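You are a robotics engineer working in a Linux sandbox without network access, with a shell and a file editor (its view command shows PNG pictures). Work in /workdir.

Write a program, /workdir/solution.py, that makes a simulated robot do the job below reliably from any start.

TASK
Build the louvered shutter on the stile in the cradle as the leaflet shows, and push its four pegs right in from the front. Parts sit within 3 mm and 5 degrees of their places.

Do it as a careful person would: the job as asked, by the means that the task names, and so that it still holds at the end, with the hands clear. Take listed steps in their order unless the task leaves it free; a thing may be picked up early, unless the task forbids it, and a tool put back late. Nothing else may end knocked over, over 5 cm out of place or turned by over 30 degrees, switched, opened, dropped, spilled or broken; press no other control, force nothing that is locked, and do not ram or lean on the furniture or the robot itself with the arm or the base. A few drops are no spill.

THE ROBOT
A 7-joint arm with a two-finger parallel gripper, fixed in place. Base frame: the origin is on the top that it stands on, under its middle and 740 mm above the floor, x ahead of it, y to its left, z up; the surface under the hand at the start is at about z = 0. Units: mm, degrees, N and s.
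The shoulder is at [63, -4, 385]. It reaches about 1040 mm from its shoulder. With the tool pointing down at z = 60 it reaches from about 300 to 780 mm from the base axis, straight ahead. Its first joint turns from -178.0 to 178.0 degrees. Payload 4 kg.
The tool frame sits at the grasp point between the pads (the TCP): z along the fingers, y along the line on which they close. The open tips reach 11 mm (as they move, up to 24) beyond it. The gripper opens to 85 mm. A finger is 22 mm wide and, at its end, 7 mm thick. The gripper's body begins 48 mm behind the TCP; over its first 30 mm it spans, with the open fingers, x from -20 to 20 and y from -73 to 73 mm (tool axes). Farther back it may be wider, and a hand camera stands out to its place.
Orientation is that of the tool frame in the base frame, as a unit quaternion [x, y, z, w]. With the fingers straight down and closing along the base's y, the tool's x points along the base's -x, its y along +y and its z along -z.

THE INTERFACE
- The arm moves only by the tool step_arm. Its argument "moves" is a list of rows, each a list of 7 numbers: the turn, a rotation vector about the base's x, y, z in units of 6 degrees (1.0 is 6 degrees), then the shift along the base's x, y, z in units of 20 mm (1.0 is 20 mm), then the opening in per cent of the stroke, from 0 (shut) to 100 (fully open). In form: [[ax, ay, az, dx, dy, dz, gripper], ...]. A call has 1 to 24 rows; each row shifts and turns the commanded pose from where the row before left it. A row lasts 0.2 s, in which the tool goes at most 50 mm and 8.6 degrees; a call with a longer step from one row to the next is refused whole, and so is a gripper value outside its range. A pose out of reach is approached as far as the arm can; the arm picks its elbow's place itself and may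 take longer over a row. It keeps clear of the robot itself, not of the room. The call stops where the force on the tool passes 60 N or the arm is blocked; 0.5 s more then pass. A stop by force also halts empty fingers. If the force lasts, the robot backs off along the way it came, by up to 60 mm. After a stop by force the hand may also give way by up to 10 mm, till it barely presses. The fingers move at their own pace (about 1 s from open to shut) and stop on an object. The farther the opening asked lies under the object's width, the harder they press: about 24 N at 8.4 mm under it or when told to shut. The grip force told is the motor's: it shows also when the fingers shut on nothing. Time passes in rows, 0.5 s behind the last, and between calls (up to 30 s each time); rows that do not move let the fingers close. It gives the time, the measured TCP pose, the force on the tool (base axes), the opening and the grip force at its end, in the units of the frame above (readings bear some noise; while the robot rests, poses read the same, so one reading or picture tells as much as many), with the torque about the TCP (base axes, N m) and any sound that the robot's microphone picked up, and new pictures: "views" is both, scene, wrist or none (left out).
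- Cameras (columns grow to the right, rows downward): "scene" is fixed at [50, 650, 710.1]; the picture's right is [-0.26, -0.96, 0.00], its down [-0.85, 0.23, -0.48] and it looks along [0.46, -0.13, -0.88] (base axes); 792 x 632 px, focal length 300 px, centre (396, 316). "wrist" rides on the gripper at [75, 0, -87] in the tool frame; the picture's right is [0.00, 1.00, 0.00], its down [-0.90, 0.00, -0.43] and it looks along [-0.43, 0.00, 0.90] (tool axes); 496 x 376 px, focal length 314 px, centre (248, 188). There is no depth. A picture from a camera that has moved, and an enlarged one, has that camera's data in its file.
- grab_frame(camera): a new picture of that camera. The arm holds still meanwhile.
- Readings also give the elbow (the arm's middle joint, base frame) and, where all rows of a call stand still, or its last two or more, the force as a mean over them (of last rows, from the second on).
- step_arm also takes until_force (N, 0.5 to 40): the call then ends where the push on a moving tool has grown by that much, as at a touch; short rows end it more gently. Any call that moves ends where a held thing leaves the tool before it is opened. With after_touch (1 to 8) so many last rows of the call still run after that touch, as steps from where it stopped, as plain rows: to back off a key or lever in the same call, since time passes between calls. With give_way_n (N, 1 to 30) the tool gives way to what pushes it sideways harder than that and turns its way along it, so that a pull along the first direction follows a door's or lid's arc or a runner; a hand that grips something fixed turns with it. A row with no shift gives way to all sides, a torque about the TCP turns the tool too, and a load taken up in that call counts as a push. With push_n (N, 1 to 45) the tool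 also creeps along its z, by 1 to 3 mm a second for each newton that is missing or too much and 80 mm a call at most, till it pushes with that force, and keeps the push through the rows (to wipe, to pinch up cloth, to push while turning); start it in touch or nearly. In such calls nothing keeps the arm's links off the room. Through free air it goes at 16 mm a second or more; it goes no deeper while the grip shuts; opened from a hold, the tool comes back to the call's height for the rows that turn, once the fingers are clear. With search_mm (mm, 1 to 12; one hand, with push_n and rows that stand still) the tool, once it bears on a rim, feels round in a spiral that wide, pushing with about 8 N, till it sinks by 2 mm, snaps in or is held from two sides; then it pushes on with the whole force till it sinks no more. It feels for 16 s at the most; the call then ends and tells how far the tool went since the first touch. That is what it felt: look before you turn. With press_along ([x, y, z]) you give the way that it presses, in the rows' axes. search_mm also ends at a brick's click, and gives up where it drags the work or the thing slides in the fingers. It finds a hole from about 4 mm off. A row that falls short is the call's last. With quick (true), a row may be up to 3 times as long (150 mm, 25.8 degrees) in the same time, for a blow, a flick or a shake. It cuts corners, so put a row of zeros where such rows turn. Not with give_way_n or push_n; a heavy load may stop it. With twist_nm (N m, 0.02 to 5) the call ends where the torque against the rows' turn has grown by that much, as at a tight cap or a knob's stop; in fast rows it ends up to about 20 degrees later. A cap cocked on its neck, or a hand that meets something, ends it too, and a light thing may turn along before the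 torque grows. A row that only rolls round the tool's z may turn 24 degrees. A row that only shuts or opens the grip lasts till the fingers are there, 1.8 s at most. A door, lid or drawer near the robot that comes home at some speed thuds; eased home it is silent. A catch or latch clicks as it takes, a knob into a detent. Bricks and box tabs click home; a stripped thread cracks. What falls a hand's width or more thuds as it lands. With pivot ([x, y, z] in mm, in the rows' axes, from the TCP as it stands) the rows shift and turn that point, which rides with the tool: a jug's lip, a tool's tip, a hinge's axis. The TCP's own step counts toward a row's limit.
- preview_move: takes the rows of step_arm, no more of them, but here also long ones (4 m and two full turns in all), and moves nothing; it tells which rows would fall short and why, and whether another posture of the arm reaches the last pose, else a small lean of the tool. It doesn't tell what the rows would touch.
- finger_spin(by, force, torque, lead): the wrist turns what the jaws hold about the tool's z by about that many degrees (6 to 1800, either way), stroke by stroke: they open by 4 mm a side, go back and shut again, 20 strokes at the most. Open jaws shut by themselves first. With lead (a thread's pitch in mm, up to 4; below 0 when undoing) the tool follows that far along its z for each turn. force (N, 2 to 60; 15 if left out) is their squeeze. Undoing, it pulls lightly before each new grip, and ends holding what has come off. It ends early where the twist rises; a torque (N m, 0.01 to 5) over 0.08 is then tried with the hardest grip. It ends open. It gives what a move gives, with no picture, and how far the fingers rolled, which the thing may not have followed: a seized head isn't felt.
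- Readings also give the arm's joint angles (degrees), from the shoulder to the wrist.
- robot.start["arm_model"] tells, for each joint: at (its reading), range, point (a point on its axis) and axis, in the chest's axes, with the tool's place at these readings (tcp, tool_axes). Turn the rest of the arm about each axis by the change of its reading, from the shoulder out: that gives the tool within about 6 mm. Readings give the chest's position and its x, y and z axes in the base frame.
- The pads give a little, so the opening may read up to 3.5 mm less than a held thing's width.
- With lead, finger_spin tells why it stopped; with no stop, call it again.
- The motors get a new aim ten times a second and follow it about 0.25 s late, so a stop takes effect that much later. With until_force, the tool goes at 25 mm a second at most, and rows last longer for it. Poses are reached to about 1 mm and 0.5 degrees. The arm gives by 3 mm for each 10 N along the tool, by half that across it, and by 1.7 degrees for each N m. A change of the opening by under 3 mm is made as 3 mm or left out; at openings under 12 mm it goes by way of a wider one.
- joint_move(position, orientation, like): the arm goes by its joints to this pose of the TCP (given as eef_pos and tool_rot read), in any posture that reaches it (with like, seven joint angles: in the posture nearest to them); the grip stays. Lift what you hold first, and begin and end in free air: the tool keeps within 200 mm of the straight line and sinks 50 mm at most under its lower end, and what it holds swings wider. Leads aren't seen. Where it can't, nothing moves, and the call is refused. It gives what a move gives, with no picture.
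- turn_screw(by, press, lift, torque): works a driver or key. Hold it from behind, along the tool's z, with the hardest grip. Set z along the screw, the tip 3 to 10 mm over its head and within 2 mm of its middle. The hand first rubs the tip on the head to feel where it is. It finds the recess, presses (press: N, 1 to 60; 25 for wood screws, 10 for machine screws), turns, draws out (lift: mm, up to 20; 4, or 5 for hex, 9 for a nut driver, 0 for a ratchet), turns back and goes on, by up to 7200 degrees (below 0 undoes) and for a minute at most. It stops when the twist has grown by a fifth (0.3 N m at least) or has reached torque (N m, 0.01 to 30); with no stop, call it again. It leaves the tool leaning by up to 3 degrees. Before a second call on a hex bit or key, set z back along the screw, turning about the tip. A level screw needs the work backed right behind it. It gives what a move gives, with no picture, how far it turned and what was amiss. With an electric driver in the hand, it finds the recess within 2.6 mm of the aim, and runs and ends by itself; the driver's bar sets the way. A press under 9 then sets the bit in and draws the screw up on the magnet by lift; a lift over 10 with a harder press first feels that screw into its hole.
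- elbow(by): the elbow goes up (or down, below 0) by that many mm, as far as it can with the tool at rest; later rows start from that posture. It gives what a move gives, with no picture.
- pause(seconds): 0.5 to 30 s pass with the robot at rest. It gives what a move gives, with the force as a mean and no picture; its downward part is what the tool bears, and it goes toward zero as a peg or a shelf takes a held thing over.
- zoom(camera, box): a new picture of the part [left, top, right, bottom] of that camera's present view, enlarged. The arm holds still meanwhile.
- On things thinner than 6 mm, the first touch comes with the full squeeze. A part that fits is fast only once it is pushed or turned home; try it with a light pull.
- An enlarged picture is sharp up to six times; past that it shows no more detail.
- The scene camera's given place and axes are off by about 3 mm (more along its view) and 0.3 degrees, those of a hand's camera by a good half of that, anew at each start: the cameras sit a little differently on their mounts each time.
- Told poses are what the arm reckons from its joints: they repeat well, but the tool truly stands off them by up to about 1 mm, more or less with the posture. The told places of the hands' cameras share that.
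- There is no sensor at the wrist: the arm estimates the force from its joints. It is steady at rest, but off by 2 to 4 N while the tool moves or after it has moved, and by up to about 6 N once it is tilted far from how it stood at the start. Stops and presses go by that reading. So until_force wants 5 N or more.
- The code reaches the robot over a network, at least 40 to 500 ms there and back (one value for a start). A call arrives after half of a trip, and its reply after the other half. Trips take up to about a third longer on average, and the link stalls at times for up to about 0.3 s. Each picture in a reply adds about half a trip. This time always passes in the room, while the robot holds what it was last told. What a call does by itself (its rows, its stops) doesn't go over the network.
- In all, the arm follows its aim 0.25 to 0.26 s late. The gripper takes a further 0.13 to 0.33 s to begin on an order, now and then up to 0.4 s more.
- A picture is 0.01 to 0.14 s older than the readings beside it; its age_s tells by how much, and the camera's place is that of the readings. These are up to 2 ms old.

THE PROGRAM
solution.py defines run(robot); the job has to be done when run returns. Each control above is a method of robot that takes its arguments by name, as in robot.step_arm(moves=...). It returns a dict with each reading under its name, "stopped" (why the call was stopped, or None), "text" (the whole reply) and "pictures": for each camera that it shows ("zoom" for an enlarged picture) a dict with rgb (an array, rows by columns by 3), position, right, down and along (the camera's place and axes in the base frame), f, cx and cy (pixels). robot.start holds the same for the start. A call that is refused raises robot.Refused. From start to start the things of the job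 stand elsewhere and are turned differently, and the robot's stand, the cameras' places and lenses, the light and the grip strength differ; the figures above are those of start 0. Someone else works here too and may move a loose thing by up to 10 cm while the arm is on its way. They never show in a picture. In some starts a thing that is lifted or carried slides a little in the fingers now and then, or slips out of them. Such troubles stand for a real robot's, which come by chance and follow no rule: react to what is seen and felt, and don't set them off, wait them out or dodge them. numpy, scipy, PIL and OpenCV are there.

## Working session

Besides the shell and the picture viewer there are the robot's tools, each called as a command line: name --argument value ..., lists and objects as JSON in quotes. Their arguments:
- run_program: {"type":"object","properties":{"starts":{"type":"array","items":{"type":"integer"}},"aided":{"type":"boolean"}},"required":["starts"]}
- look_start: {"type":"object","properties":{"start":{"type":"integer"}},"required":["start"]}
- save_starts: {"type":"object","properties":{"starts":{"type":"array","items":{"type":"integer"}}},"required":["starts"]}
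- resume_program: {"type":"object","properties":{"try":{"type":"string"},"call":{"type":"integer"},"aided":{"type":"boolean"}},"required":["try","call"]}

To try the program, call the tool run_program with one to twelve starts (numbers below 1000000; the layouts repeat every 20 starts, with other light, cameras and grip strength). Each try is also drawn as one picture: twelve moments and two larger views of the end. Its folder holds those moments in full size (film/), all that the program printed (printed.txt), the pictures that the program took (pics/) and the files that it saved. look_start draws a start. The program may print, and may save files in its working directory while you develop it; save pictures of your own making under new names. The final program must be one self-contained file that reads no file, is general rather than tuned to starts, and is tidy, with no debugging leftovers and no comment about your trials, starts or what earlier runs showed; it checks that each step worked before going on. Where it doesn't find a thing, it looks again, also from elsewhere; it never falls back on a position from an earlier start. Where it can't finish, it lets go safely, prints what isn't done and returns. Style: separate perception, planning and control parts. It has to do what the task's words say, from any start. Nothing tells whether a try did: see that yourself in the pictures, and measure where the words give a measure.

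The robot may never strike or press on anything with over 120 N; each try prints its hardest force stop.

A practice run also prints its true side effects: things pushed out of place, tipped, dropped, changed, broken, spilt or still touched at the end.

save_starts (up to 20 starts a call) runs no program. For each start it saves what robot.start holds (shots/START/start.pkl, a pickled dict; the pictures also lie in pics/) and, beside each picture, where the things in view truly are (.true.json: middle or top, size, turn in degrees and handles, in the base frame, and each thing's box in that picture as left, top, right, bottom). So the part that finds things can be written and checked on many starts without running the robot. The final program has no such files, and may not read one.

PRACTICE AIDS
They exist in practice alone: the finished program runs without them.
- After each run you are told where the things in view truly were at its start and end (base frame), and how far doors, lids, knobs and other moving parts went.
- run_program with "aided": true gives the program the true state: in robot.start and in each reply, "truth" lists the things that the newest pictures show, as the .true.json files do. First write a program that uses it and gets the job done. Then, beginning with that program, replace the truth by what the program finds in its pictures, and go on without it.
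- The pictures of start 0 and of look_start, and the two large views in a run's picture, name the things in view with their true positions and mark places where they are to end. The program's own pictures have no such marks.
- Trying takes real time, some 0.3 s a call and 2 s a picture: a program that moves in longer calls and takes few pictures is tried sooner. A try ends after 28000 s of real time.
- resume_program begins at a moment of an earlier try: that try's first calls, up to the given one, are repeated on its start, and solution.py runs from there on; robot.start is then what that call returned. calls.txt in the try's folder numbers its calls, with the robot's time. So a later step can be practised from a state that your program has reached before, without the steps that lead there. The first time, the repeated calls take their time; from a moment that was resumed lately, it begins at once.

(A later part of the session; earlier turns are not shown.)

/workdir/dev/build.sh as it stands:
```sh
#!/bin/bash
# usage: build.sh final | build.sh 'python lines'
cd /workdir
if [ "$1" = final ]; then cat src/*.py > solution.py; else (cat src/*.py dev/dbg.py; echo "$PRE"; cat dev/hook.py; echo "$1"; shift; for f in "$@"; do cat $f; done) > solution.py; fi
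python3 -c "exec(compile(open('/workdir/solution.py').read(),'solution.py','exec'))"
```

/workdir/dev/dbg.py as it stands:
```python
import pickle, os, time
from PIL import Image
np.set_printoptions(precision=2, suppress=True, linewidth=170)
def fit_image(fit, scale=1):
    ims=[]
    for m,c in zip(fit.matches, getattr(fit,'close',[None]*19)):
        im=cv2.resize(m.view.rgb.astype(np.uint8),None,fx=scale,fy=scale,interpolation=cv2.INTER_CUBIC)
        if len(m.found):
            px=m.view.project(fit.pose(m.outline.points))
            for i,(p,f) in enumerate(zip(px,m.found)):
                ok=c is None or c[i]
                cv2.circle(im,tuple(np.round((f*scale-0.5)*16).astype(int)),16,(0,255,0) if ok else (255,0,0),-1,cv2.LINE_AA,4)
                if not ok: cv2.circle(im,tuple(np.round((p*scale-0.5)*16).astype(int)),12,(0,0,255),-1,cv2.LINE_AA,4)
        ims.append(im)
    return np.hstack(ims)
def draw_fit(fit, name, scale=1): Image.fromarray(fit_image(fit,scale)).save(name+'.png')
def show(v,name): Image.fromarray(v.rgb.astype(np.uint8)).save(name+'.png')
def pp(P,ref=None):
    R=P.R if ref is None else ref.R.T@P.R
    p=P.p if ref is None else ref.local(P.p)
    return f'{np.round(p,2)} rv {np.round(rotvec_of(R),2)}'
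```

```bash
cd /workdir; cat src/p_hand.py src/r_job.py
```

```text
class Porter:
    """Picks parts up and lays them down."""

    def __init__(self, arm, handling, lookout):
        self.arm, self.handling, self.lookout, self.world = arm, handling, lookout, handling.world

    def fetch(self, kind, grips):
        """Gets a part of this kind into one of the grips, by way of a better place if need be."""
        laid = self.put_down(grips) if self.arm.held else None
        for _ in range(10):
            groups = [[laid]] if laid else self.handling.next_parts(kind)
            if not groups:
                raise Setback(f"no {kind.name} is to be seen")
            pick, rest = self.handling.way_to_take(groups, grips, np.inf if laid else 4.0)
            if pick is None:
                laid = None
                self.rearrange([parts[0] for parts in groups])
            elif self.take(pick):
                if rest is None:
                    return
                laid = self.lay(rest)
        raise Setback(f"the {kind.name} lies badly")

    def put_down(self, grips):
        """Lays the held part down, if possible where one of the grips can take it, and returns it as it lies."""
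        part, grip = self.arm.carried, copy.copy(self.arm.grip)
        grip.pose = self.arm.held.pose.inverse()
        plan = self.handling.best_rest(part, [Pick(part, part.pose, grip, 0.0)], grips)
        return self.lay(plan[1]) if plan else self.put_aside()

    def put_aside(self):
        """Lays the held part on the nearest free place, or lets it go from as low as the hand gets."""
        arm, obstacles = self.arm, self.world.solid()
        rests = self.handling.table_rests(arm.carried)
        for rest in (rest.shifted(lift * EZ) for lift in (0, 15, 30, 45) for rest in rests):
            if np.isfinite(self.handling.planner.cost(arm.holding_at(rest), arm.width + 8, obstacles, 2.0)):
                return self.lay(rest)
        raise Setback(f"no place to lay the {arm.held.kind.name} down")

    def rearrange(self, parts):
        """Turns over or drags one of these parts, which can't be taken as they lie, and finds it again."""
        for part in parts:
            if self.turn_over(part) or self.drag(part):
                self.world.lose(part)
                if self.lookout.examine(part.kind, part.pose.p):
                    return
                raise Setback(f"the {part.kind.name} is not where it was left")
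        self.world.lose(parts[0])
        raise Setback(f"no way to take the {parts[0].kind.name}")

    def turn_over(self, part):
        """Stands a part on its edge and whisks the fingers from under it. False if there is no way to."""
        arm, plan = self.arm, self.handling.turn_over(part)
        if plan is None:
            return False
        pick, tilted, away = plan
        if self.take(pick):
            self.lower(tilted.shifted(-3 * EZ))
            part.pose = arm.release(RELEASE_SLACK).pose
            arm.move(arm.aim.shifted(0.15 * away), step=3)
            arm.move(arm.aim.shifted(0.85 * away), step=45)
            arm.move(arm.aim.shifted(50 * EZ))
        return True

    def drag(self, part):
        """Draws a part over the table with the shut fingertips. False if there is no way to."""
        arm, plan = self.arm, self.handling.drag(part)
        if plan is None:
            return False
        touch, shift = plan
        self.handling.failures.append(touch)
        arm.travel(touch.shifted(50 * EZ), 0)
        arm.move(touch.shifted(14 * EZ))
        arm.feel(touch.shifted(-min(10, part.pose.p[2]) * EZ))
        pressed = arm.aim.shifted(-2.5 * EZ)
        arm.move(pressed)
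        arm.move(pressed.shifted(shift), step=5, until_force=20)
        part.pose = part.pose.shifted((arm.aim.p - pressed.p) * [1, 1, 0])
        arm.move(arm.aim.shifted(55 * EZ))
        return True

    def take(self, pick):
        """Looks at the part from just above, grips it and lifts it. False if it lies too differently for that."""
        arm, part, grip = self.arm, pick.part, pick.grip
        obstacles = self.world.solid(part)
        self.handling.failures.append(pick.tool)
        views = self.lookout.view_ends(part) if part.kind is UPPER_STILE else []
        reaches = (20.0, 10.0, 5.0, 3.0) if views else (6.0, 3.0, 1.5, 0.7)
        arm.travel(pick.hover, grip.opening)
        fit = fit_lying(views + [arm.view()], part.kind, pick.stance, obstacles, reaches)
        if fit.support < 0.55 or fit.end_support < 0.25:
            self.world.lose(part)
            raise Setback(f"the {part.kind.name} is not where it was")
        part.pose = fit.pose
        pick = self.handling.pick(part, fit.pose, grip, obstacles)
        if not np.isfinite(pick.cost):
            return False
        if np.linalg.norm(pick.hover.p - arm.aim.p) > 3:
            arm.move(pick.hover)
        self.world.lose(part)
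        if arm.feel(pick.tool) > 3:
            raise Setback(f"something is in the way of the fingers at the {part.kind.name}")
        if not grip.width - 5 < arm.set_opening(0) < grip.width + 4:
            arm.set_opening(grip.opening)
            raise Setback(f"the fingers missed the {part.kind.name}")
        arm.held = Part(part.kind, grip.closed.inverse().shifted(arm.pose.local(pick.tool.p) * [1, 0, 1]))
        arm.grip, arm.held_width = grip, arm.width
        self.handling.failures.pop()
        arm.move(*self.handling.way_out(pick, arm.held), step=15)
        return True

    def check_hold(self, view):
        """Finds how the part sits in the fingers now. False if the picture doesn't tell."""
        arm = self.arm
        fit = fit_held([view], arm.held, arm.pose, self.world.solid())
        if fit.support > 0.45:
            arm.held.pose = arm.pose.inverse() @ fit.pose
        return fit.support > 0.45

    def lower(self, rest):
        """Brings the held part down to a pose; returns the height that it was lowered by."""
        arm, stage = self.arm, self.world.stage
        height = max(35.0, 55.0 - rest(arm.held.kind.skin)[:, 2].min())
        arm.travel(arm.holding_at(rest.shifted(height * EZ)))
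        view = arm.view()
        self.check_hold(view)
        if stage and stage.solid.distance(rest.p[None])[0] < 5:
            if fit_placed([view], stage, self.world.solid(stage) + arm.carried.solid).support < 0.4:
                self.world.lose(stage)
                raise Setback("the upper stile is not where it was")
        arm.move(arm.holding_at(rest.shifted(height * EZ)))
        arm.feel(arm.holding_at(rest.shifted(0.3 * EZ)))
        return height

    def lay(self, rest):
        """Lays the held part down, and returns it as it lies."""
        arm, height = self.arm, self.lower(rest)
        part = arm.release(8)
        part.pose = settled(part.kind, part.pose, self.world.solid())
        self.world.loose.append(part)
        back = arm.aim.shifted(-22 * arm.aim.z)
        arm.move(back, back.shifted((height - 10) * EZ))
        return part

# =============================================================================
# The job
# =============================================================================


class Builder:
    """The steps of the leaflet."""

    def __init__(self, robot):
        self.world = World()
        planner = Planner(Kinematics(robot.start), self.world)
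        self.arm, self.handling = Arm(robot, planner), Handling(planner)
        self.lookout = Lookout(self.arm)
        self.porter = Porter(self.arm, self.handling, self.lookout)

    def sight(self, part, spot, radius):
        """Sees the held part and a built one round a spot in one picture; returns the built one's pose."""
        arm, held = self.arm, self.arm.carried
        ends = held.kind.solid.corners().reshape(-1, 3)
        ends[:, 0] = np.maximum(ends[:, 0], -11)
        around = np.array([[1, 0, 0.8], [-1, 0, -0.8]]) @ self.world.stile.R.T
        view = arm.view(np.vstack([held.pose(ends), spot + radius * around]))
        return self.locate(part, view)

    def locate(self, part, view):
        """Finds the held part and a built one in a view; returns the built one's pose."""
        arm = self.arm
        if not self.porter.check_hold(view):
            raise Setback(f"the {arm.held.kind.name} has shifted in the fingers")
        fit = fit_placed([view], part, self.world.solid(part) + arm.carried.solid)
        return fit.pose if fit.support > 0.4 else part.pose

    def stand_in_stile(self, aim_for, depth, shove=0.0):
        """Brings the held part over its hole from the front and lowers it by the hole's depth.

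        `aim_for` gives the part's final pose for a pose of the lower stile. With a `shove`, the part
        first tips back that far about its foot, which makes the slat behind it lean out of the way.
        """
        arm, stile = self.arm, self.world.stile
        aside = -22 * stile.y
        for attempt in range(3):
            seat = aim_for(stile)
            standoff = arm.holding_at(seat.shifted((depth + 10) * EZ + aside))
            arm.move(standoff) if attempt else arm.travel(standoff)
            seat = aim_for(self.sight(self.world.built[0], stile([stile.local(seat.p)[0], 0, 18]), 30))
            above = arm.holding_at(seat.shifted((depth + 10) * EZ))
            tipped = above.turned(-shove * seat.y, stile([stile.local(seat.p)[0], 0, 28]))
            arm.move(above, tipped, above, above.shifted(-6 * EZ), step=8, spin=2)
            arm.move(arm.steered(arm.holding_at(seat.shifted((depth + 2) * EZ))))
            arm.feel(arm.steered(arm.holding_at(seat.shifted(-0.3 * EZ))), step=3)
            if arm.carried.pose.p[2] < seat.p[2] + min(4, depth - 4):
                return
            arm.move(arm.holding_at(seat.shifted((depth + 10) * EZ)))
        raise Setback(f"the {arm.held.kind.name} does not go in")

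    def let_go(self, seat):
        """Leaves the held part in its seat, backs away, and looks whether it has stayed there."""
        arm = self.arm
        part = Part(arm.release(RELEASE_SLACK).kind, seat)
        self.world.built.append(part)
        arm.move(arm.aim.shifted(-12 * arm.aim.z), arm.aim.shifted(-45 * arm.aim.z), step=12)
        if part.kind is not PEG and not self.lookout.confirms(part):
            self.world.lose(part)
            raise Setback(f"the {part.kind.name} did not stay in its place")

    def fetch_for(self, kind, grips, seats, stops):
        """Fetches a part in a grip that suits one of the seats, and returns that seat's index."""
        self.porter.fetch(kind, self.handling.usable(grips, seats, stops))
        return np.argmin([self.handling.seat_cost(self.arm.holding_at(seat), kind.width + 6, stops) for seat in seats])

    def set_rail(self, mortise):
        seats = rail_seats(self.world.stile, mortise)
        side = self.fetch_for(RAIL, RAIL_GRIPS, seats, lambda tool: [tool.shifted(40 * EZ)])
        self.stand_in_stile(lambda stile: rail_seats(stile, mortise)[side], 27)
        self.let_go(seats[side])

    def set_slat(self, slot):
        arm, seat = self.arm, slat_seat(self.world.stile, slot)
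        self.porter.fetch(SLAT, [self.handling.slat_grip(slot)])

        def aim_for(stile):
            return self.handling.slat_release(stile, slot, arm.held.pose.inverse())[1]

        depth = SLOT_DEPTH - (aim_for(self.world.stile).p[2] - seat.p[2])
        self.stand_in_stile(aim_for, depth, 7.0 if slot and arm.grip is not SLAT_GRIPS[0] else 0.0)
        self.let_go(seat)

    def sight_rails(self, seat):
        """Takes the held upper stile past both rails; returns its seat as the hand camera sees it."""
        arm, stile, shifts = self.arm, self.world.stile, []
        for rail, tool in zip(self.world.built_of(RAIL), self.handling.rail_sightings(arm.holding_at(seat))):
            arm.move(tool, step=45) if shifts else arm.travel(tool)
            shifts.append((self.locate(rail, arm.view()).p - rail.pose.p) * [1, 1, 0])
        twist = np.degrees((shifts[1] - shifts[0]) @ stile.y / np.ptp(MORTISE_X))
        return seat.shifted(np.mean(shifts, axis=0)).turned(twist * EZ)

    def comb(self, seat, side, beyond):
        """Sweeps the slats' tops from one side to upright and beyond, with the flank of the held upper stile."""
        arm, stile = self.arm, self.world.stile
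        away = side * stile.R @ heading(SLOT_ANGLE + 90)
        touch = arm.holding_at(seat.shifted(4.5 * EZ + side * COMB_OFFSET * stile.y + self.handling.comb_slide()))
        beside = touch.shifted(13 * away)
        arm.move(arm.aim.shifted((beside.p[2] + 36 - arm.aim.p[2]) * EZ), beside.shifted(36 * EZ), beside)
        arm.move(arm.steered(touch.shifted(-beyond * away)), step=1.2)
        arm.move(beside, beside.shifted(36 * EZ), step=12)

    def lower_stile(self, seat, height):
        """Lowers the held upper stile from a height toward its seat; returns how far above that it stops."""
        arm = self.arm
        above = arm.holding_at(seat.shifted(height * EZ))
        arm.move(arm.aim.shifted(max(0, above.p[2] - arm.aim.p[2]) * EZ), above.shifted(2 * EZ), step=12)
        arm.move(arm.steered(above))
        arm.feel(arm.steered(arm.holding_at(seat.shifted(-2 * EZ))), step=3)
        return arm.carried.pose.p[2] - seat.p[2]

    def fit_stile_on(self, seat):
        """Feels along for the tenons, then across for the slats; returns how far the held stile stays above its seat."""
        arm, stile = self.arm, self.world.stile
        for shift in (0, 3, -3, 6, -6, 9, -9):
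            left = self.lower_stile(seat.shifted(shift * stile.x), 32)
            if left < 20:
                arm.held.pose = arm.held.pose.shifted(-shift * stile.x @ arm.pose.R)
                break
        for shift in (1.5, -1.5):
            if 4.5 < left < 20:
                left = self.lower_stile(seat.shifted(shift * stile.R @ heading(SLOT_ANGLE + 90)), 16)
        if left > 4.5:
            arm.move(arm.holding_at(seat.shifted(40 * EZ)), step=6)
        return left

    def set_upper_stile(self):
        seats = stile_seats(self.world.stile)
        seat = seats[self.fetch_for(UPPER_STILE, STILE_GRIPS, seats, self.handling.rail_sightings)]
        for side in (-1, 1):
            seen = self.sight_rails(seat)
            self.comb(seen, side, 7.5)
            self.comb(seen, -side, 0.0)
            left = self.fit_stile_on(seen)
            if left <= 4.5:
                return self.let_go(seats[0])
            if left > 20:
                break
        raise Setback("the upper stile does not go on")

    def slide_peg_in(self, stile, mortise):
        """Slides the held peg into a hole of a stile, as far as it goes with a light push.

        The shutter's top sways back under that push, which lifts the upper holes a little.
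        """
        arm, seat = self.arm, peg_seat(stile, mortise)
        rise, least = (1.5, -9.0) if stile.kind is UPPER_STILE else (0.0, -6.0)
        for attempt, offset in enumerate(([0, 0, 0], [0, 0, 0.8], [0, 0.8, 0], [0, -0.8, 0], [0, 0, -0.8])):
            standoff = arm.holding_at(seat.shifted(-52 * seat.x))
            arm.move(standoff) if attempt else arm.travel(standoff)
            seen = self.sight(stile, seat(PEG.half[0] * EX), 25)
            seat = peg_seat(Part(stile.kind, seen), mortise)
            aim = seat @ Pose(offset)
            arm.move(arm.holding_at(aim.shifted(-35 * seat.x)), step=8)
            home = arm.steered(arm.holding_at(aim))
            short = self.handling.peg_release(seat, arm.held.pose.inverse())
            arm.move(home.shifted(-31 * seat.x + 0.3 * rise * EZ))
            arm.feel(home.shifted(-17 * seat.x + rise * EZ), step=2.5, force=14)
            arm.feel(home.shifted(-short * seat.x + 0.5 * rise * EZ), step=2.5, force=14)
            if seat.local(arm.carried.pose.p)[0] > min(least, -short - 2):
                return seat
            arm.move(home.shifted(-35 * seat.x), step=8)
        raise Setback("the peg does not go in")

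    def poke_peg(self, seat):
        """Pushes a lower peg with the shut fingertips; returns how far it still stands out."""
        arm = self.arm
        touch = self.handling.poke(seat)
        arm.travel(touch.shifted(-20 * seat.x), 0)
        arm.move(arm.aim)
        stands_out = arm.feel(arm.steered(touch.shifted(8 * seat.x)), step=3, force=14) - 8
        arm.move(touch.shifted(-20 * seat.x))
        return stands_out

    def pinch_peg(self, stile, mortise):
        """Pinches an upper peg and its stile together; returns how far the peg still stands out."""
        arm = self.arm
        tool = self.handling.pinch(stile, mortise)
        arm.travel(tool.shifted(45 * EZ), arm.STROKE)
        if arm.feel(tool) > 3:
            raise Setback("something is in the way of the fingers at the peg")
        width = arm.set_opening(0)
        arm.set_opening(arm.STROKE)
        arm.move(tool.shifted(45 * EZ))
        return width - UPPER_STILE.width - PEG_HEAD

    def set_peg(self, kind, mortise):
        """Puts a peg in a hole of the lower or the upper stile, unless there is one, and pushes it right in."""
        world, stile = self.world, self.world.built_of(kind)[0]
        if world.peg_in(stile, mortise) is None:
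            seat = peg_seat(stile, mortise)
            self.fetch_for(PEG, PEG_GRIPS, [seat.shifted(-9 * seat.x)], lambda tool: [tool.shifted(-44 * seat.x)])
            self.let_go(self.slide_peg_in(stile, mortise))
        peg = world.peg_in(stile, mortise)
        for _ in range(3):
            stands_out = self.pinch_peg(stile, mortise) if kind is UPPER_STILE else self.poke_peg(peg.pose)
            if stands_out < -5:
                world.lose(peg)
                raise Setback("the peg is not in its hole")
            if stands_out < 1.8:
                return
        raise Setback(f"the peg stands out by {stands_out:.0f} mm")

    def secure_pegs(self):
        """Looks at all pegs, since work on one can shake another loose, and pushes in any that stands out."""
        for _ in range(3):
            holes = [(kind, mortise) for kind, mortise in PEG_HOLES
                     if self.lookout.measure_peg(self.world.built_of(kind)[0], mortise) > 2.0]
            if not holes:
                return
            for hole in holes:
                self.set_peg(*hole)
        raise Setback("a peg still seems to stand out")

    def steps(self):
        """The job as a list of named steps."""
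        return ([("finding the parts", self.lookout.first_survey)]
                + [(f"rail {i + 1}", functools.partial(self.set_rail, i)) for i in range(2)]
                + [(f"slat {i + 1}", functools.partial(self.set_slat, i)) for i in range(10)]
                + [("upper stile", self.set_upper_stile)]
                + [(f"peg {i + 1}", functools.partial(self.set_peg, *hole)) for i, hole in enumerate(PEG_HOLES)]
                + [("checking the pegs", self.secure_pegs)])

    def recover(self):
        """Gets the hand clear and looks at the table anew."""
        arm = self.arm
        if arm.aim.p[2] < 270:
            arm.move(arm.aim.shifted(50 * EZ))
        if arm.held is None or self.lookout.missing():
            self.lookout.survey()

    def attempt(self, name, step):
        for attempt in range(10):
            try:
                if attempt and self.world.built:
                    self.recover()
                step()
                return True
            except Setback as setback:
                print(f"{name}: {setback}")
        return False

    def withdraw(self):
        """Lays down whatever the hand still holds, and takes the hand well clear."""
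        arm = self.arm
        try:
            if arm.held is not None:
                self.porter.put_aside()
        except Setback as setback:
            print(f"letting go: {setback}")
        if not (self.world.built and self.lookout.overview([(0, -100)])):
            arm.move(arm.aim.shifted(60 * EZ))


def run(robot):
    builder = Builder(robot)
    steps = builder.steps()
    while steps and builder.attempt(*steps[0]):
        steps.pop(0)
    builder.withdraw()
    print("Not done: " + ", ".join(name for name, _ in steps) if steps else "The shutter is built and pegged.")
```

```bash
cd /workdir; dev/build.sh 'pass'; wc solution.py; cat dev/hook.py | head -150
```

```text
  2457  14846 127450 solution.py
# ---- development hooks: logging, checkpoints
import traceback
KINDS={k.name:k for k in (UPPER_STILE,RAIL,SLAT,PEG,LOWER_STILE)}
class Proxy:
    def __init__(s,r,n=0): s.r=r; s.start=r.start; s.n=n; s.t=r.start['time']; s.last=None; s.Refused=r.Refused
    def __getattr__(s,name):
        f=getattr(s.r,name)
        def g(**k):
            s.n+=1
            try: out=f(**k)
            except s.r.Refused as e: log('REFUSED',name,str(e)[:200]); raise
            if name=='joint_move' and (VERB or np.abs(np.array(out['joint angles'])-k['like']).max()>12): log('jm',np.round(k['like']),np.round(out['joint angles']))
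            pass; s.t=out.get('time',s.t) or s.t; s.last=out
            if name=='elbow': log('ELBOW',k,out['joint angles'],out['eef_pos'])
            if name in('grab_frame','zoom'): s.lastpic=s.n
            if out.get('stopped'): log('STOP',out['stopped'][:150],'F',out.get('ft_force'))
            for line in out.get('text','').split('\n'):
                if 'sound' in line.lower() or 'heard' in line.lower(): log('SOUND',line[:200])
            return out
        return g
PX=None; B=None; LOGF=None
def log(*a):
    global LOGF
    if LOGF is None: LOGF=open('log.txt','w')
    print('[%d %.0f]'%(PX.n,PX.t),*a,file=LOGF,flush=True)
def wrap(cls,name,after):
    f=getattr(cls,name) if cls else globals()[name]
    def g(*a,**k):
        r=f(*a,**k); after(r,*a,**k); return r
    setattr(cls,name,g) if cls else globals().__setitem__(name,g)
def logfit(tag):
    def after(fit,views,*a,**k):
        if len(views)>3 and tag=='lying': return
        guess={'lying':lambda:a[1],'held':lambda:a[1]@a[0].pose,'built':lambda:a[0].pose}[tag]()
        kind=a[0] if tag=='lying' else a[0].kind
        log('fit',tag,kind.name,pp(fit.pose,guess),'sup %.2f end %.2f n %d'%(fit.support,fit.end_support,fit.count))
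        try: Image.fromarray(fit_image(fit)).save('f%03d_%s_%s.jpg'%(PX.n,tag,kind.name.split()[0]),quality=88)
        except Exception as e: log('draw',e)
    return after
if 'NOHOOK' not in globals():
    wrap(None,'fit_lying',logfit('lying')); wrap(None,'fit_held',logfit('held')); wrap(None,'fit_placed',logfit('built'))
    wrap(Arm,'feel',lambda r,s,goal,*a,**k: log('feel',round(r,1),'err',(s.pose.p-goal.p).round(1),'F',s.force,'T',s.reading['wrist_torque']))
    wrap(Arm,'travel',lambda r,s,goal,*a,**k: log('travel',goal.p.round(),'err',(s.pose.p-goal.p).round(1),'q',s.joints.round().astype(int)) if np.linalg.norm(s.pose.p-goal.p)>1.5 or VERB else None)
    wrap(Arm,'set_opening',lambda r,s,o: log('opening',round(o,1),'->',r,'grip',s.reading['grip_force']))
    wrap(None,'find_stray',lambda r,views,kind,table,spot,*a: log('stray',kind.name,spot.round(),len(views),r and (pp(r.pose),r.pose.x.round(2),r.pose.z.round(2))))
    wrap(None,'right_way_round',lambda r,views,part,ob: log('flank',len(views),r.z.round(1),[(round(f.support,2),f.count) for f in (Fit(views,part.kind,r@quarter_turns(c),(1,2,2,2,1,1),obstacles=ob) for c in (0,2))]))
    wrap(Lookout,'survey',lambda r,s: log('survey',[(p.kind.name,p.pose.p.round().tolist()) for p in s.world.loose if p.stray],'missing',[k.name for k in s.missing()]))
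    wrap(Lookout,'measure_peg',lambda r,s,*a: log('gap',round(r,1)))
    wrap(None,'is_in_place',lambda r,*a: r or log('NOT IN PLACE'))
    _pg=peg_gap
    def peg_gap(views,seat,stile,ob):
        S=lambda x:(x.centres,x.halves,x.axes)
        pickle.dump(dict(views=[(v.rgb.astype(np.uint8),P2(v.camera),v.f,v.centre,v.clear.astype(np.uint8)) for v in views],kind=stile.kind.name,table=P2(seat),spot=P2(stile.pose),known=S(ob),ground=S(ob)),open('gap%d.pkl'%PX.n,'wb'))
        return _pg(views,seat,stile,ob)
    wrap(Builder,'poke_peg',lambda r,s,*a: log('poke',round(r,1)))
    wrap(Builder,'pinch_peg',lambda r,s,*a: log('pinch',round(r,1)))
    wrap(Builder,'lower_stile',lambda r,s,*a: log('lower_stile',round(r,1)))
    wrap(Handling,'drag',lambda r,s,p: log('dragplan',p.kind.name,r and (r[0].p.round(),r[0].z.round(2),np.round(r[1]))))
    wrap(Handling,'turn_over',lambda r,s,p: log('turnplan',p.kind.name,p.side,r and pp(r[1])))
    _init=Trip.__init__
    def _trip(s,planner,start,joints,goal,opening,held):
        global TRIP
        TRIP=(P2(start),joints,P2(goal),opening); _init(s,planner,start,joints,goal,opening,held)
    Trip.__init__=_trip
    def _chk(r,s,seat):
        part=s.world.built[-1]
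        if part.kind is not PEG: log('check'); fit_placed([s.arm.view()],part,s.world.solid(part))
    if 'CHECK' in globals(): wrap(Builder,'let_go',_chk)
    _fs=find_stray
    def find_stray(views,kind,table,spot,known,ground):
        S=lambda x:(x.centres,x.halves,x.axes)
        pickle.dump(dict(views=[(v.rgb.astype(np.uint8),P2(v.camera),v.f,v.centre,v.clear.astype(np.uint8)) for v in views],kind=kind.name,table=table,spot=spot,known=S(known),ground=S(ground)),open('stray%d.pkl'%PX.n,'wb'))
        return _fs(views,kind,table,spot,known,ground)
TRIP=None
VERB=False
def P2(p): return None if p is None else (p.p,p.R)
def dump(b,name):
    w,a=b.world,b.arm
    parts=lambda L:[(p.kind.name,P2(p.pose)) for p in L]
    strays=[p.stray for p in w.loose]
    d=dict(n=PX.n,trip=TRIP,strays=strays,fix={k:(v.centres,v.halves,v.axes) for k,v in w.fixtures.items()},loose=parts(w.loose),built=parts(w.built),stile=P2(w.stile),outline=w.table_outline,
      aim=P2(a.aim),opening=a.opening,mount=P2(a.mount),held=parts([a.held]) if a.held else None,hw=a.held_width,grip=a.grip and (P2(a.grip.pose),P2(a.grip.closed),a.grip.width,a.grip.opening),table=b.lookout.table,
      start={k:v for k,v in START.items() if k!='pictures'}|{'pictures':{'wrist':START['pictures']['wrist']}})
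    pickle.dump(d,open('ck_%s.pkl'%name.replace(' ',''),'wb'))
def restore(robot,path):
    global START
    d=pickle.load(open(path,'rb')); now=robot.start; START=robot.start=d['start']; robot.n=d['n']
    b=Builder(robot); w,a=b.world,b.arm; parts=lambda L:[Part(KINDS[n],Pose(*p)) for n,p in L]
    w.fixtures={k:Solid(*v) for k,v in d['fix'].items() if k!='table'}; w.loose=parts(d['loose']); w.built=parts(d['built']); w.stile=Pose(*d['stile']); w.table_outline=d['outline']
    a.aim=Pose(*d['aim']); a.opening=d['opening']; a.mount=Pose(*d['mount']); a.held=parts(d['held'])[0] if d['held'] else None; a.held_width=d['hw']; b.lookout.table=d['table']
    for p,f in zip(w.loose,d.get('strays',[])): p.stray=f
    a.reading=now if 'eef_pos' in now and 'joint angles' in now else robot.pause(seconds=0.5)
    return b
RESUME=None; UNTIL=None; AFTER=None
_print=print
def print(*a,**k):
    _print(*a,**k)
    if 'file' not in k and PX is not None:
        log('PRINT',*a)
        if B is not None and B.world.built: dump(B,'fail%d'%PX.n)
def run(robot):
    global PX,B,START
    PX=robot=Proxy(robot); START=robot.start
    B=builder=restore(robot,RESUME[0]) if RESUME else Builder(robot)
    steps=builder.steps(); names=[n for n,_ in steps]
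    try:
        for name,step in steps[names.index(RESUME[1]) if RESUME else 0:names.index(UNTIL) if UNTIL else None]:
            log('=====',name)
            if builder.world.stile is not None: dump(builder,name)
            if not builder.attempt(name,step): print('FAILED at',name); break
        else:
            dump(builder,'end')
            if AFTER: AFTER(builder)
        if not UNTIL: builder.withdraw()
    except Exception: print(traceback.format_exc())
    print('calls',PX.n,'time',PX.t)
```

run_program --starts '[53,54,55,56,57,58,59,60]'

```text
start 53: the program ran to its end; ended at 1134 s after 607 calls; force stops 0; side effects: none; picture: runs/036_start53/film.png
truly, at the start (base frame, mm): upper shutter stile middle [264.0, -196.0, 18.0], turned 179.0 degrees; tenoned shutter rail middle [472.0, 594.0, 15.0], turned 87.0 degrees; tenoned shutter rail middle [477.0, 716.0, 15.0], turned 97.0 degrees; louver slat middle [460.0, -56.0, 15.0], turned 106.0 degrees; louver slat middle [480.0, 15.0, 15.0], turned 92.0 degrees; louver slat middle [487.0, 82.0, 15.0], turned 95.0 degrees; louver slat middle [468.0, 140.0, 15.0], turned 92.0 degrees; louver slat middle [460.0, 204.0, 15.0], turned 86.0 degrees; louver slat middle [455.0, 262.0, 15.0], turned 94.0 degrees; louver slat middle [456.0, 319.0, 15.0], turned 93.0 degrees; louver slat middle [469.0, 381.0, 15.0], turned 95.0 degrees; louver slat middle [478.0, 441.0, 15.0], turned 95.0 degrees; louver slat middle [484.0, 506.0, 15.0], turned 81.0 degrees; square walnut peg middle [257.0, 488.0, 8.0], turned 46.0 degrees; square walnut peg middle [248.0, 543.0, 8.0], turned -118.0 degrees; square walnut peg middle [247.0, 685.0, 8.0], turned 89.0 degrees
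truly, at the end (base frame, mm): upper shutter stile middle [315.0, 259.0, 196.0], turned -90.0 degrees; tenoned shutter rail middle [315.0, 87.0, 116.0], turned 90.0 degrees; tenoned shutter rail middle [314.0, 431.0, 116.0], turned 90.0 degrees; louver slat middle [315.0, 216.0, 116.0], turned 125.0 degrees; louver slat middle [315.0, 129.0, 116.0], turned -55.0 degrees; louver slat middle [315.0, 158.0, 116.0], turned -55.0 degrees; louver slat middle [315.0, 187.0, 116.0], turned -55.0 degrees; louver slat middle [315.0, 390.0, 116.0], turned 125.0 degrees; louver slat middle [315.0, 303.0, 116.0], turned -55.0 degrees; louver slat middle [315.0, 245.0, 116.0], turned 125.0 degrees; louver slat middle [315.0, 274.0, 116.0], turned -55.0 degrees; louver slat middle [315.0, 332.0, 116.0], turned -55.0 degrees; louver slat middle [315.0, 361.0, 116.0], turned -55.0 degrees; square walnut peg middle [325.0, 431.0, 195.0], turned 90.0 degrees; square walnut peg middle [325.0, 88.0, 37.0], turned 90.0 degrees; square walnut peg middle [325.0, 87.0, 195.0], turned 90.0 degrees
peg 3: the peg is not where it was
calls 607 time 1133.4

start 54: the program ran to its end; ended at 1196 s after 582 calls; force stops 0; side effects: none; picture: runs/036_start54/film.png
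truly, at the start (base frame, mm): upper shutter stile middle [152.0, -293.0, 18.0], turned 136.0 degrees; tenoned shutter rail middle [711.0, 183.0, 15.0], turned 27.0 degrees; tenoned shutter rail middle [808.0, 258.0, 15.0], turned 40.0 degrees; louver slat middle [226.0, -245.0, 11.0], turned 52.0 degrees; louver slat middle [347.0, -269.0, 15.0], turned 49.0 degrees; louver slat middle [400.0, -220.0, 15.0], turned 38.0 degrees; louver slat middle [428.0, -147.0, 15.0], turned 47.0 degrees; louver slat middle [472.0, -115.0, 15.0], turned 43.0 degrees; louver slat middle [530.0, -81.0, 15.0], turned 45.0 degrees; louver slat middle [557.0, -34.0, 15.0], turned 43.0 degrees; louver slat middle [602.0, 8.0, 15.0], turned 39.0 degrees; louver slat middle [645.0, 46.0, 15.0], turned 45.0 degrees; louver slat middle [669.0, 96.0, 15.0], turned 42.0 degrees; square walnut peg middle [559.0, 226.0, 8.0], turned 0.0 degrees; square walnut peg middle [529.0, 278.0, 8.0], turned -53.0 degrees; square walnut peg middle [662.0, 337.0, 8.0], turned 67.0 degrees
truly, at the end (base frame, mm): upper shutter stile middle [406.0, 31.0, 196.0], turned -135.0 degrees; tenoned shutter rail middle [285.0, -90.0, 116.0], turned 45.0 degrees; tenoned shutter rail middle [528.0, 153.0, 116.0], turned 45.0 degrees; louver slat middle [314.0, -61.0, 116.0], turned -100.0 degrees; louver slat middle [335.0, -41.0, 116.0], turned -100.0 degrees; louver slat middle [355.0, -20.0, 116.0], turned -100.0 degrees; louver slat middle [376.0, 1.0, 116.0], turned 80.0 degrees; louver slat middle [458.0, 83.0, 116.0], turned 80.0 degrees; louver slat middle [397.0, 21.0, 116.0], turned 80.0 degrees; louver slat middle [417.0, 42.0, 116.0], turned -100.0 degrees; louver slat middle [438.0, 62.0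, 116.0], turned -100.0 degrees; louver slat middle [499.0, 124.0, 116.0], turned -100.0 degrees; louver slat middle [479.0, 103.0, 116.0], turned 80.0 degrees; square walnut peg middle [536.0, 146.0, 195.0], turned 45.0 degrees; square walnut peg middle [293.0, -97.0, 37.0], turned 45.0 degrees; square walnut peg middle [536.0, 146.0, 37.0], turned 45.0 degrees
calls 582 time 1194.9

start 55: the program ran to its end; ended at 1547 s after 777 calls; force stops 0; side effects: none; picture: runs/036_start55/film.png
truly, at the start (base frame, mm): upper shutter stile middle [180.0, -203.0, 18.0], turned -168.0 degrees; tenoned shutter rail middle [367.0, 604.0, 15.0], turned 91.0 degrees; tenoned shutter rail middle [360.0, 711.0, 15.0], turned 106.0 degrees; louver slat middle [364.0, -52.0, 15.0], turned 88.0 degrees; louver slat middle [385.0, 16.0, 15.0], turned 85.0 degrees; louver slat middle [344.0, 73.0, 15.0], turned 88.0 degrees; louver slat middle [386.0, 145.0, 15.0], turned 87.0 degrees; louver slat middle [372.0, 207.0, 15.0], turned 89.0 degrees; louver slat middle [385.0, 266.0, 15.0], turned 86.0 degrees; louver slat middle [368.0, 320.0, 15.0], turned 89.0 degrees; louver slat middle [357.0, 377.0, 15.0], turned 96.0 degrees; louver slat middle [368.0, 440.0, 15.0], turned 92.0 degrees; louver slat middle [383.0, 514.0, 15.0], turned 83.0 degrees; square walnut peg middle [211.0, 500.0, 8.0], turned 110.0 degrees; square walnut peg middle [212.0, 569.0, 8.0], turned 78.0 degrees; square walnut peg middle [217.0, 618.0, 8.0], turned 78.0 degrees
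truly, at the end (base frame, mm): upper shutter stile middle [215.0, 260.0, 196.0], turned -90.0 degrees; tenoned shutter rail middle [215.0, 88.0, 116.0], turned 90.0 degrees; tenoned shutter rail middle [215.0, 432.0, 116.0], turned -90.0 degrees; louver slat middle [215.0, 129.0, 116.0], turned -55.0 degrees; louver slat middle [215.0, 158.0, 116.0], turned -55.0 degrees; louver slat middle [215.0, 187.0, 116.0], turned -55.0 degrees; louver slat middle [215.0, 216.0, 116.0], turned -55.0 degrees; louver slat middle [215.0, 245.0, 116.0], turned -55.0 degrees; louver slat middle [215.0, 391.0, 116.0], turned 125.0 degrees; louver slat middle [215.0, 275.0, 116.0], turned -55.0 degrees; louver slat middle [215.0, 304.0, 116.0], turned 125.0 degrees; louver slat middle [215.0, 332.0, 116.0], turned -55.0 degrees; louver slat middle [215.0, 361.0, 116.0], turned -55.0 degrees; square walnut peg middle [226.0, 88.0, 37.0], turned 90.0 degrees; square walnut peg middle [225.0, 432.0, 37.0], turned 90.0 degrees; square walnut peg middle [226.0, 88.0, 195.0], turned 90.0 degrees
rail 2: the rail slipped out of the fingers
slat 2: the slat slipped out of the fingers
slat 6: the slat slipped out of the fingers
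slat 6: the slat slipped out of the fingers
slat 7: the slat slipped out of the fingers
calls 777 time 1547.2

start 56: the program ran to its end; ended at 1875 s after 857 calls; force stops 0; side effects: none; picture: runs/036_start56/film.png
truly, at the start (base frame, mm): upper shutter stile middle [306.0, -140.0, 18.0], turned 174.0 degrees; tenoned shutter rail middle [448.0, 572.0, 15.0], turned 90.0 degrees; tenoned shutter rail middle [456.0, 705.0, 15.0], turned 62.0 degrees; louver slat middle [460.0, -47.0, 15.0], turned 97.0 degrees; louver slat middle [459.0, 28.0, 15.0], turned 88.0 degrees; louver slat middle [456.0, 81.0, 15.0], turned 92.0 degrees; louver slat middle [468.0, 146.0, 15.0], turned 92.0 degrees; louver slat middle [450.0, 209.0, 15.0], turned 91.0 degrees; louver slat middle [447.0, 265.0, 15.0], turned 85.0 degrees; louver slat middle [465.0, 328.0, 15.0], turned 89.0 degrees; louver slat middle [455.0, 383.0, 15.0], turned 91.0 degrees; louver slat middle [473.0, 435.0, 15.0], turned 92.0 degrees; louver slat middle [477.0, 505.0, 15.0], turned 94.0 degrees; square walnut peg middle [296.0, 498.0, 8.0], turned 6.0 degrees; square walnut peg middle [355.0, 497.0, 8.0], turned 68.0 degrees; square walnut peg middle [314.0, 645.0, 8.0], turned 125.0 degrees
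truly, at the end (base frame, mm): upper shutter stile middle [315.0, 261.0, 196.0], turned -90.0 degrees; tenoned shutter rail middle [315.0, 88.0, 116.0], turned 90.0 degrees; tenoned shutter rail middle [315.0, 432.0, 116.0], turned 90.0 degrees; louver slat middle [315.0, 130.0, 116.0], turned 125.0 degrees; louver slat middle [315.0, 275.0, 116.0], turned -55.0 degrees; louver slat middle [315.0, 304.0, 116.0], turned 125.0 degrees; louver slat middle [315.0, 159.0, 116.0], turned -55.0 degrees; louver slat middle [315.0, 188.0, 116.0], turned -55.0 degrees; louver slat middle [315.0, 217.0, 116.0], turned -55.0 degrees; louver slat middle [315.0, 246.0, 116.0], turned 125.0 degrees; louver slat middle [315.0, 362.0, 116.0], turned -55.0 degrees; louver slat middle [255.0, 367.0, 3.0], turned 177.0 degrees; louver slat middle [315.0, 391.0, 116.0], turned -55.0 degrees; square walnut peg middle [326.0, 89.0, 195.0], turned -90.0 degrees; square walnut peg middle [325.0, 433.0, 37.0], turned 90.0 degrees; square walnut peg middle [325.0, 88.0, 37.0], turned 90.0 degrees
slat 8: the slat slipped out of the fingers
slat 9: the slat slipped out of the fingers
slat 10: the slat has shifted in the fingers
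upper stile: the upper stile slipped out of the fingers
peg 3: the peg slipped out of the fingers
peg 4: the peg is not where it was left
peg 4: no peg is to be seen
peg 4: no peg is to be seen
peg 4: no peg is to be seen
peg 4: no peg is to be seen
peg 4: no peg is to be seen
peg 4: no peg is to be seen
peg 4: no peg is to be seen
peg 4: no peg is to be seen
peg 4: no peg is to be seen
FAILED at peg 4
calls 857 time 1875.1

start 57: the program ran to its end; ended at 1186 s after 539 calls; force stops 0; side effects: none; picture: runs/036_start57/film.png
truly, at the start (base frame, mm): upper shutter stile middle [15.0, -238.0, 18.0], turned 130.0 degrees; tenoned shutter rail middle [675.0, 101.0, 15.0], turned 31.0 degrees; tenoned shutter rail middle [770.0, 199.0, 15.0], turned 50.0 degrees; louver slat middle [249.0, -371.0, 15.0], turned 43.0 degrees; louver slat middle [283.0, -327.0, 15.0], turned 42.0 degrees; louver slat middle [301.0, -258.0, 15.0], turned 47.0 degrees; louver slat middle [374.0, -241.0, 15.0], turned 44.0 degrees; louver slat middle [383.0, -176.0, 15.0], turned 44.0 degrees; louver slat middle [449.0, -147.0, 15.0], turned 41.0 degrees; louver slat middle [486.0, -105.0, 15.0], turned 43.0 degrees; louver slat middle [530.0, -53.0, 15.0], turned 43.0 degrees; louver slat middle [581.0, -21.0, 15.0], turned 46.0 degrees; louver slat middle [627.0, 23.0, 15.0], turned 48.0 degrees; square walnut peg middle [480.0, 201.0, 8.0], turned -150.0 degrees; square walnut peg middle [569.0, 189.0, 8.0], turned 61.0 degrees; square walnut peg middle [534.0, 119.0, 8.0], turned 105.0 degrees
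truly, at the end (base frame, mm): upper shutter stile middle [336.0, -39.0, 196.0], turned -135.0 degrees; tenoned shutter rail middle [214.0, -160.0, 116.0], turned 45.0 degrees; tenoned shutter rail middle [458.0, 83.0, 116.0], turned 45.0 degrees; louver slat middle [244.0, -131.0, 116.0], turned -100.0 degrees; louver slat middle [264.0, -111.0, 116.0], turned -100.0 degrees; louver slat middle [305.0, -70.0, 116.0], turned -100.0 degrees; louver slat middle [285.0, -90.0, 116.0], turned -100.0 degrees; louver slat middle [367.0, -8.0, 116.0], turned -100.0 degrees; louver slat middle [326.0, -49.0, 116.0], turned -100.0 degrees; louver slat middle [346.0, -28.0, 116.0], turned -100.0 degrees; louver slat middle [408.0, 33.0, 116.0], turned 80.0 degrees; louver slat middle [387.0, 12.0, 116.0], turned -100.0 degrees; louver slat middle [428.0, 54.0, 116.0], turned -100.0 degrees; square walnut peg middle [465.0, 76.0, 195.0], turned 45.0 degrees; square walnut peg middle [465.0, 76.0, 37.0], turned 45.0 degrees; square walnut peg middle [221.0, -168.0, 37.0], turned 45.0 degrees
calls 539 time 1185.1

start 58: the program ran to its end; ended at 989 s after 543 calls; force stops 0; side effects: none; picture: runs/036_start58/film.png
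truly, at the start (base frame, mm): upper shutter stile middle [168.0, -366.0, 18.0], turned 140.0 degrees; tenoned shutter rail middle [749.0, 68.0, 15.0], turned 52.0 degrees; tenoned shutter rail middle [830.0, 203.0, 15.0], turned 70.0 degrees; louver slat middle [309.0, -382.0, 15.0], turned 44.0 degrees; louver slat middle [324.0, -316.0, 15.0], turned 48.0 degrees; louver slat middle [374.0, -272.0, 15.0], turned 51.0 degrees; louver slat middle [412.0, -218.0, 15.0], turned 49.0 degrees; louver slat middle [465.0, -194.0, 15.0], turned 43.0 degrees; louver slat middle [516.0, -154.0, 15.0], turned 41.0 degrees; louver slat middle [572.0, -108.0, 15.0], turned 49.0 degrees; louver slat middle [600.0, -62.0, 15.0], turned 45.0 degrees; louver slat middle [647.0, -36.0, 15.0], turned 45.0 degrees; louver slat middle [705.0, 9.0, 15.0], turned 46.0 degrees; square walnut peg middle [571.0, 178.0, 8.0], turned 82.0 degrees; square walnut peg middle [482.0, 223.0, 8.0], turned -98.0 degrees; square walnut peg middle [601.0, 241.0, 8.0], turned 75.0 degrees
truly, at the end (base frame, mm): upper shutter stile middle [406.0, -39.0, 196.0], turned -135.0 degrees; tenoned shutter rail middle [528.0, 83.0, 116.0], turned 45.0 degrees; tenoned shutter rail middle [284.0, -160.0, 116.0], turned 45.0 degrees; louver slat middle [314.0, -131.0, 116.0], turned -100.0 degrees; louver slat middle [335.0, -111.0, 116.0], turned -100.0 degrees; louver slat middle [355.0, -90.0, 116.0], turned 80.0 degrees; louver slat middle [376.0, -69.0, 116.0], turned -100.0 degrees; louver slat middle [396.0, -50.0, 116.0], turned -100.0 degrees; louver slat middle [417.0, -28.0, 116.0], turned -100.0 degrees; louver slat middle [458.0, 12.0, 116.0], turned -100.0 degrees; louver slat middle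 [437.0, -8.0, 116.0], turned 80.0 degrees; louver slat middle [478.0, 33.0, 116.0], turned -100.0 degrees; louver slat middle [499.0, 54.0, 116.0], turned -100.0 degrees; square walnut peg middle [292.0, -168.0, 37.0], turned 45.0 degrees; square walnut peg middle [535.0, 76.0, 195.0], turned 45.0 degrees; square walnut peg middle [535.0, 75.0, 37.0], turned 45.0 degrees
calls 543 time 988.9

start 59: the program ran to its end; ended at 1433 s after 693 calls; force stops 0; side effects: none; picture: runs/036_start59/film.png
truly, at the start (base frame, mm): upper shutter stile middle [48.0, -283.0, 18.0], turned 139.0 degrees; tenoned shutter rail middle [728.0, 118.0, 15.0], turned 44.0 degrees; tenoned shutter rail middle [786.0, 206.0, 15.0], turned 71.0 degrees; louver slat middle [254.0, -338.0, 15.0], turned 52.0 degrees; louver slat middle [316.0, -297.0, 15.0], turned 41.0 degrees; louver slat middle [342.0, -243.0, 15.0], turned 46.0 degrees; louver slat middle [380.0, -187.0, 15.0], turned 38.0 degrees; louver slat middle [444.0, -170.0, 15.0], turned 44.0 degrees; louver slat middle [467.0, -108.0, 15.0], turned 48.0 degrees; louver slat middle [511.0, -75.0, 15.0], turned 44.0 degrees; louver slat middle [561.0, -32.0, 15.0], turned 43.0 degrees; louver slat middle [596.0, 22.0, 15.0], turned 40.0 degrees; louver slat middle [683.0, 68.0, 15.0], turned 54.0 degrees; square walnut peg middle [567.0, 206.0, 8.0], turned 28.0 degrees; square walnut peg middle [451.0, 218.0, 8.0], turned 28.0 degrees; square walnut peg middle [614.0, 277.0, 8.0], turned 66.0 degrees
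truly, at the end (base frame, mm): upper shutter stile middle [371.0, -4.0, 196.0], turned -135.0 degrees; tenoned shutter rail middle [250.0, -125.0, 116.0], turned 45.0 degrees; tenoned shutter rail middle [493.0, 118.0, 116.0], turned 45.0 degrees; louver slat middle [279.0, -96.0, 116.0], turned -100.0 degrees; louver slat middle [300.0, -76.0, 116.0], turned -100.0 degrees; louver slat middle [320.0, -55.0, 116.0], turned -100.0 degrees; louver slat middle [361.0, -14.0, 116.0], turned -100.0 degrees; louver slat middle [341.0, -34.0, 116.0], turned -100.0 degrees; louver slat middle [443.0, 68.0, 116.0], turned 80.0 degrees; louver slat middle [382.0, 7.0, 116.0], turned -100.0 degrees; louver slat middle [402.0, 27.0, 116.0], turned -100.0 degrees; louver slat middle [423.0, 48.0, 116.0], turned 80.0 degrees; louver slat middle [464.0, 89.0, 116.0], turned 80.0 degrees; square walnut peg middle [257.0, -132.0, 37.0], turned 45.0 degrees; square walnut peg middle [500.0, 110.0, 195.0], turned 45.0 degrees; square walnut peg middle [500.0, 111.0, 37.0], turned 45.0 degrees
slat 6: the slat slipped out of the fingers
slat 9: the slat slipped out of the fingers
calls 693 time 1433.1

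start 60: the program ran to its end; ended at 1652 s after 751 calls; force stops 0; side effects: none; picture: runs/036_start60/film.png
truly, at the start (base frame, mm): upper shutter stile middle [213.0, -181.0, 18.0], turned -170.0 degrees; tenoned shutter rail middle [408.0, 538.0, 15.0], turned 112.0 degrees; tenoned shutter rail middle [399.0, 676.0, 15.0], turned 77.0 degrees; louver slat middle [396.0, -91.0, 15.0], turned 93.0 degrees; louver slat middle [429.0, -23.0, 15.0], turned 88.0 degrees; louver slat middle [418.0, 30.0, 15.0], turned 90.0 degrees; louver slat middle [420.0, 95.0, 15.0], turned 90.0 degrees; louver slat middle [396.0, 146.0, 15.0], turned 90.0 degrees; louver slat middle [399.0, 209.0, 15.0], turned 86.0 degrees; louver slat middle [410.0, 265.0, 15.0], turned 88.0 degrees; louver slat middle [405.0, 337.0, 15.0], turned 93.0 degrees; louver slat middle [418.0, 390.0, 15.0], turned 92.0 degrees; louver slat middle [418.0, 450.0, 15.0], turned 89.0 degrees; square walnut peg middle [277.0, 477.0, 8.0], turned -82.0 degrees; square walnut peg middle [253.0, 550.0, 8.0], turned 103.0 degrees; square walnut peg middle [236.0, 638.0, 8.0], turned 85.0 degrees
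truly, at the end (base frame, mm): upper shutter stile middle [265.0, 210.0, 196.0], turned -90.0 degrees; tenoned shutter rail middle [265.0, 38.0, 116.0], turned 90.0 degrees; tenoned shutter rail middle [265.0, 382.0, 116.0], turned -90.0 degrees; louver slat middle [265.0, 79.0, 116.0], turned -55.0 degrees; louver slat middle [265.0, 108.0, 116.0], turned -55.0 degrees; louver slat middle [265.0, 138.0, 116.0], turned -55.0 degrees; louver slat middle [265.0, 167.0, 116.0], turned -55.0 degrees; louver slat middle [265.0, 196.0, 116.0], turned -55.0 degrees; louver slat middle [265.0, 224.0, 116.0], turned -55.0 degrees; louver slat middle [265.0, 253.0, 116.0], turned 125.0 degrees; louver slat middle [265.0, 283.0, 116.0], turned -55.0 degrees; louver slat middle [265.0, 312.0, 116.0], turned -55.0 degrees; louver slat middle [265.0, 341.0, 116.0], turned -55.0 degrees; square walnut peg middle [275.0, 383.0, 195.0], turned 90.0 degrees; square walnut peg middle [275.0, 38.0, 37.0], turned 90.0 degrees; square walnut peg middle [275.0, 382.0, 37.0], turned 90.0 degrees
slat 7: the slat slipped out of the fingers
slat 8: the slat slipped out of the fingers
slat 8: the slat slipped out of the fingers
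slat 8: the slat slipped out of the fingers
upper stile: the upper stile slipped out of the fingers
upper stile: the upper stile slipped out of the fingers
calls 751 time 1651.3
```

```bash
cd /workdir; grep -n "=====\|PRINT\|SOUND\|survey\|stray\|NOT IN\|plan\|lower_stile" runs/036_start56/log.txt | sed -n 8,120p | cut -c1-260
```

```text
38:[100 238] ===== slat 2
53:[133 300] ===== slat 3
68:[167 364] ===== slat 4
83:[201 427] ===== slat 5
99:[239 494] ===== slat 6
114:[272 558] ===== slat 7
129:[307 620] ===== slat 8
134:[314 633] PRINT slat 8: the slat slipped out of the fingers
137:[332 676] stray slat [528. 427.  13.] 3 ('[526.68 428.28  12.83] rv [ 11.53  -0.65 173.28]', array([-0.99,  0.11,  0.13]), array([ 0.13, -0.01,  0.99]))
138:[332 676] survey [('slat', [527.0, 428.0, 13.0])] missing []
153:[367 742] ===== slat 9
158:[374 754] PRINT slat 9: the slat slipped out of the fingers
161:[392 796] stray slat [453. 382.  15.] 3 ('[451.8  381.84  16.43] rv [   0.44   17.08 -178.62]', array([-1.  , -0.01, -0.01]), array([-0.  , -0.19,  0.98]))
162:[392 796] survey [('slat', [452.0, 382.0, 16.0])] missing []
177:[426 871] ===== slat 10
189:[455 932] PRINT slat 10: the slat has shifted in the fingers
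201:[484 985] ===== upper stile
206:[496 1017] PRINT upper stile: the upper stile slipped out of the fingers
208:[515 1060] stray upper stile [ 333. -140.   18.] 3 ('[ 334.08 -139.28   18.  ] rv [  0.     0.   173.88]', array([-0.99,  0.11,  0.  ]), array([0., 0., 1.]))
209:[515 1060] survey [('upper stile', [334.0, -139.0, 18.0])] missing []
218:[538 1116] lower_stile 0.4
220:[541 1120] ===== peg 1
237:[580 1186] ===== peg 2
254:[615 1243] ===== peg 3
260:[629 1270] PRINT peg 3: the peg slipped out of the fingers
262:[647 1314] stray peg [386. 573.   8.] 3 ('[385.74 573.98   8.  ] rv [ 0.    0.   30.83]', array([0.86, 0.51, 0.  ]), array([0., 0., 1.]))
263:[647 1314] survey [('peg', [386.0, 574.0, 8.0])] missing []
276:[669 1374] ===== peg 4
277:[669 1374] turnplan peg 0 None
278:[669 1374] dragplan peg (array([209., 731.,  41.]), array([-0.35,  0.31, -0.88]), array([108., -63.,  -0.]))
280:[686 1412] stray peg [313. 672.   8.] 3 None
281:[686 1412] PRINT peg 4: the peg is not where it was left
282:[703 1453] stray peg [241. 699.  45.] 3 None
283:[709 1472] stray peg [313. 672.   0.] 3 None
286:[731 1530] stray peg [-111.  209.   45.] 3 None
288:[753 1588] stray peg [-157.  129.   10.] 3 None
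289:[771 1640] stray peg [235. 703.  10.] 3 None
290:[777 1659] stray peg [313. 672.   0.] 3 None
298:[810 1732] survey [] missing ['peg']
299:[810 1732] PRINT peg 4: no peg is to be seen
301:[830 1779] stray peg [241. 699.  45.] 3 None
302:[836 1798] stray peg [313. 672.   0.] 3 None
305:[848 1830] stray peg [-137.  153.   45.] 3 None
308:[856 1844] survey [] missing ['peg']
309:[856 1844] PRINT peg 4: no peg is to be seen
310:[856 1844] survey [] missing ['peg']
311:[856 1844] PRINT peg 4: no peg is to be seen
312:[856 1844] survey [] missing ['peg']
313:[856 1844] PRINT peg 4: no peg is to be seen
314:[856 1844] survey [] missing ['peg']
315:[856 1844] PRINT peg 4: no peg is to be seen
316:[856 1844] survey [] missing ['peg']
317:[856 1844] PRINT peg 4: no peg is to be seen
318:[856 1844] survey [] missing ['peg']
319:[856 1844] PRINT peg 4: no peg is to be seen
320:[856 1844] survey [] missing ['peg']
321:[856 1844] PRINT peg 4: no peg is to be seen
322:[856 1844] survey [] missing ['peg']
323:[856 1844] PRINT peg 4: no peg is to be seen
324:[856 1844] PRINT FAILED at peg 4
325:[857 1875] PRINT calls 857 time 1875.1
```

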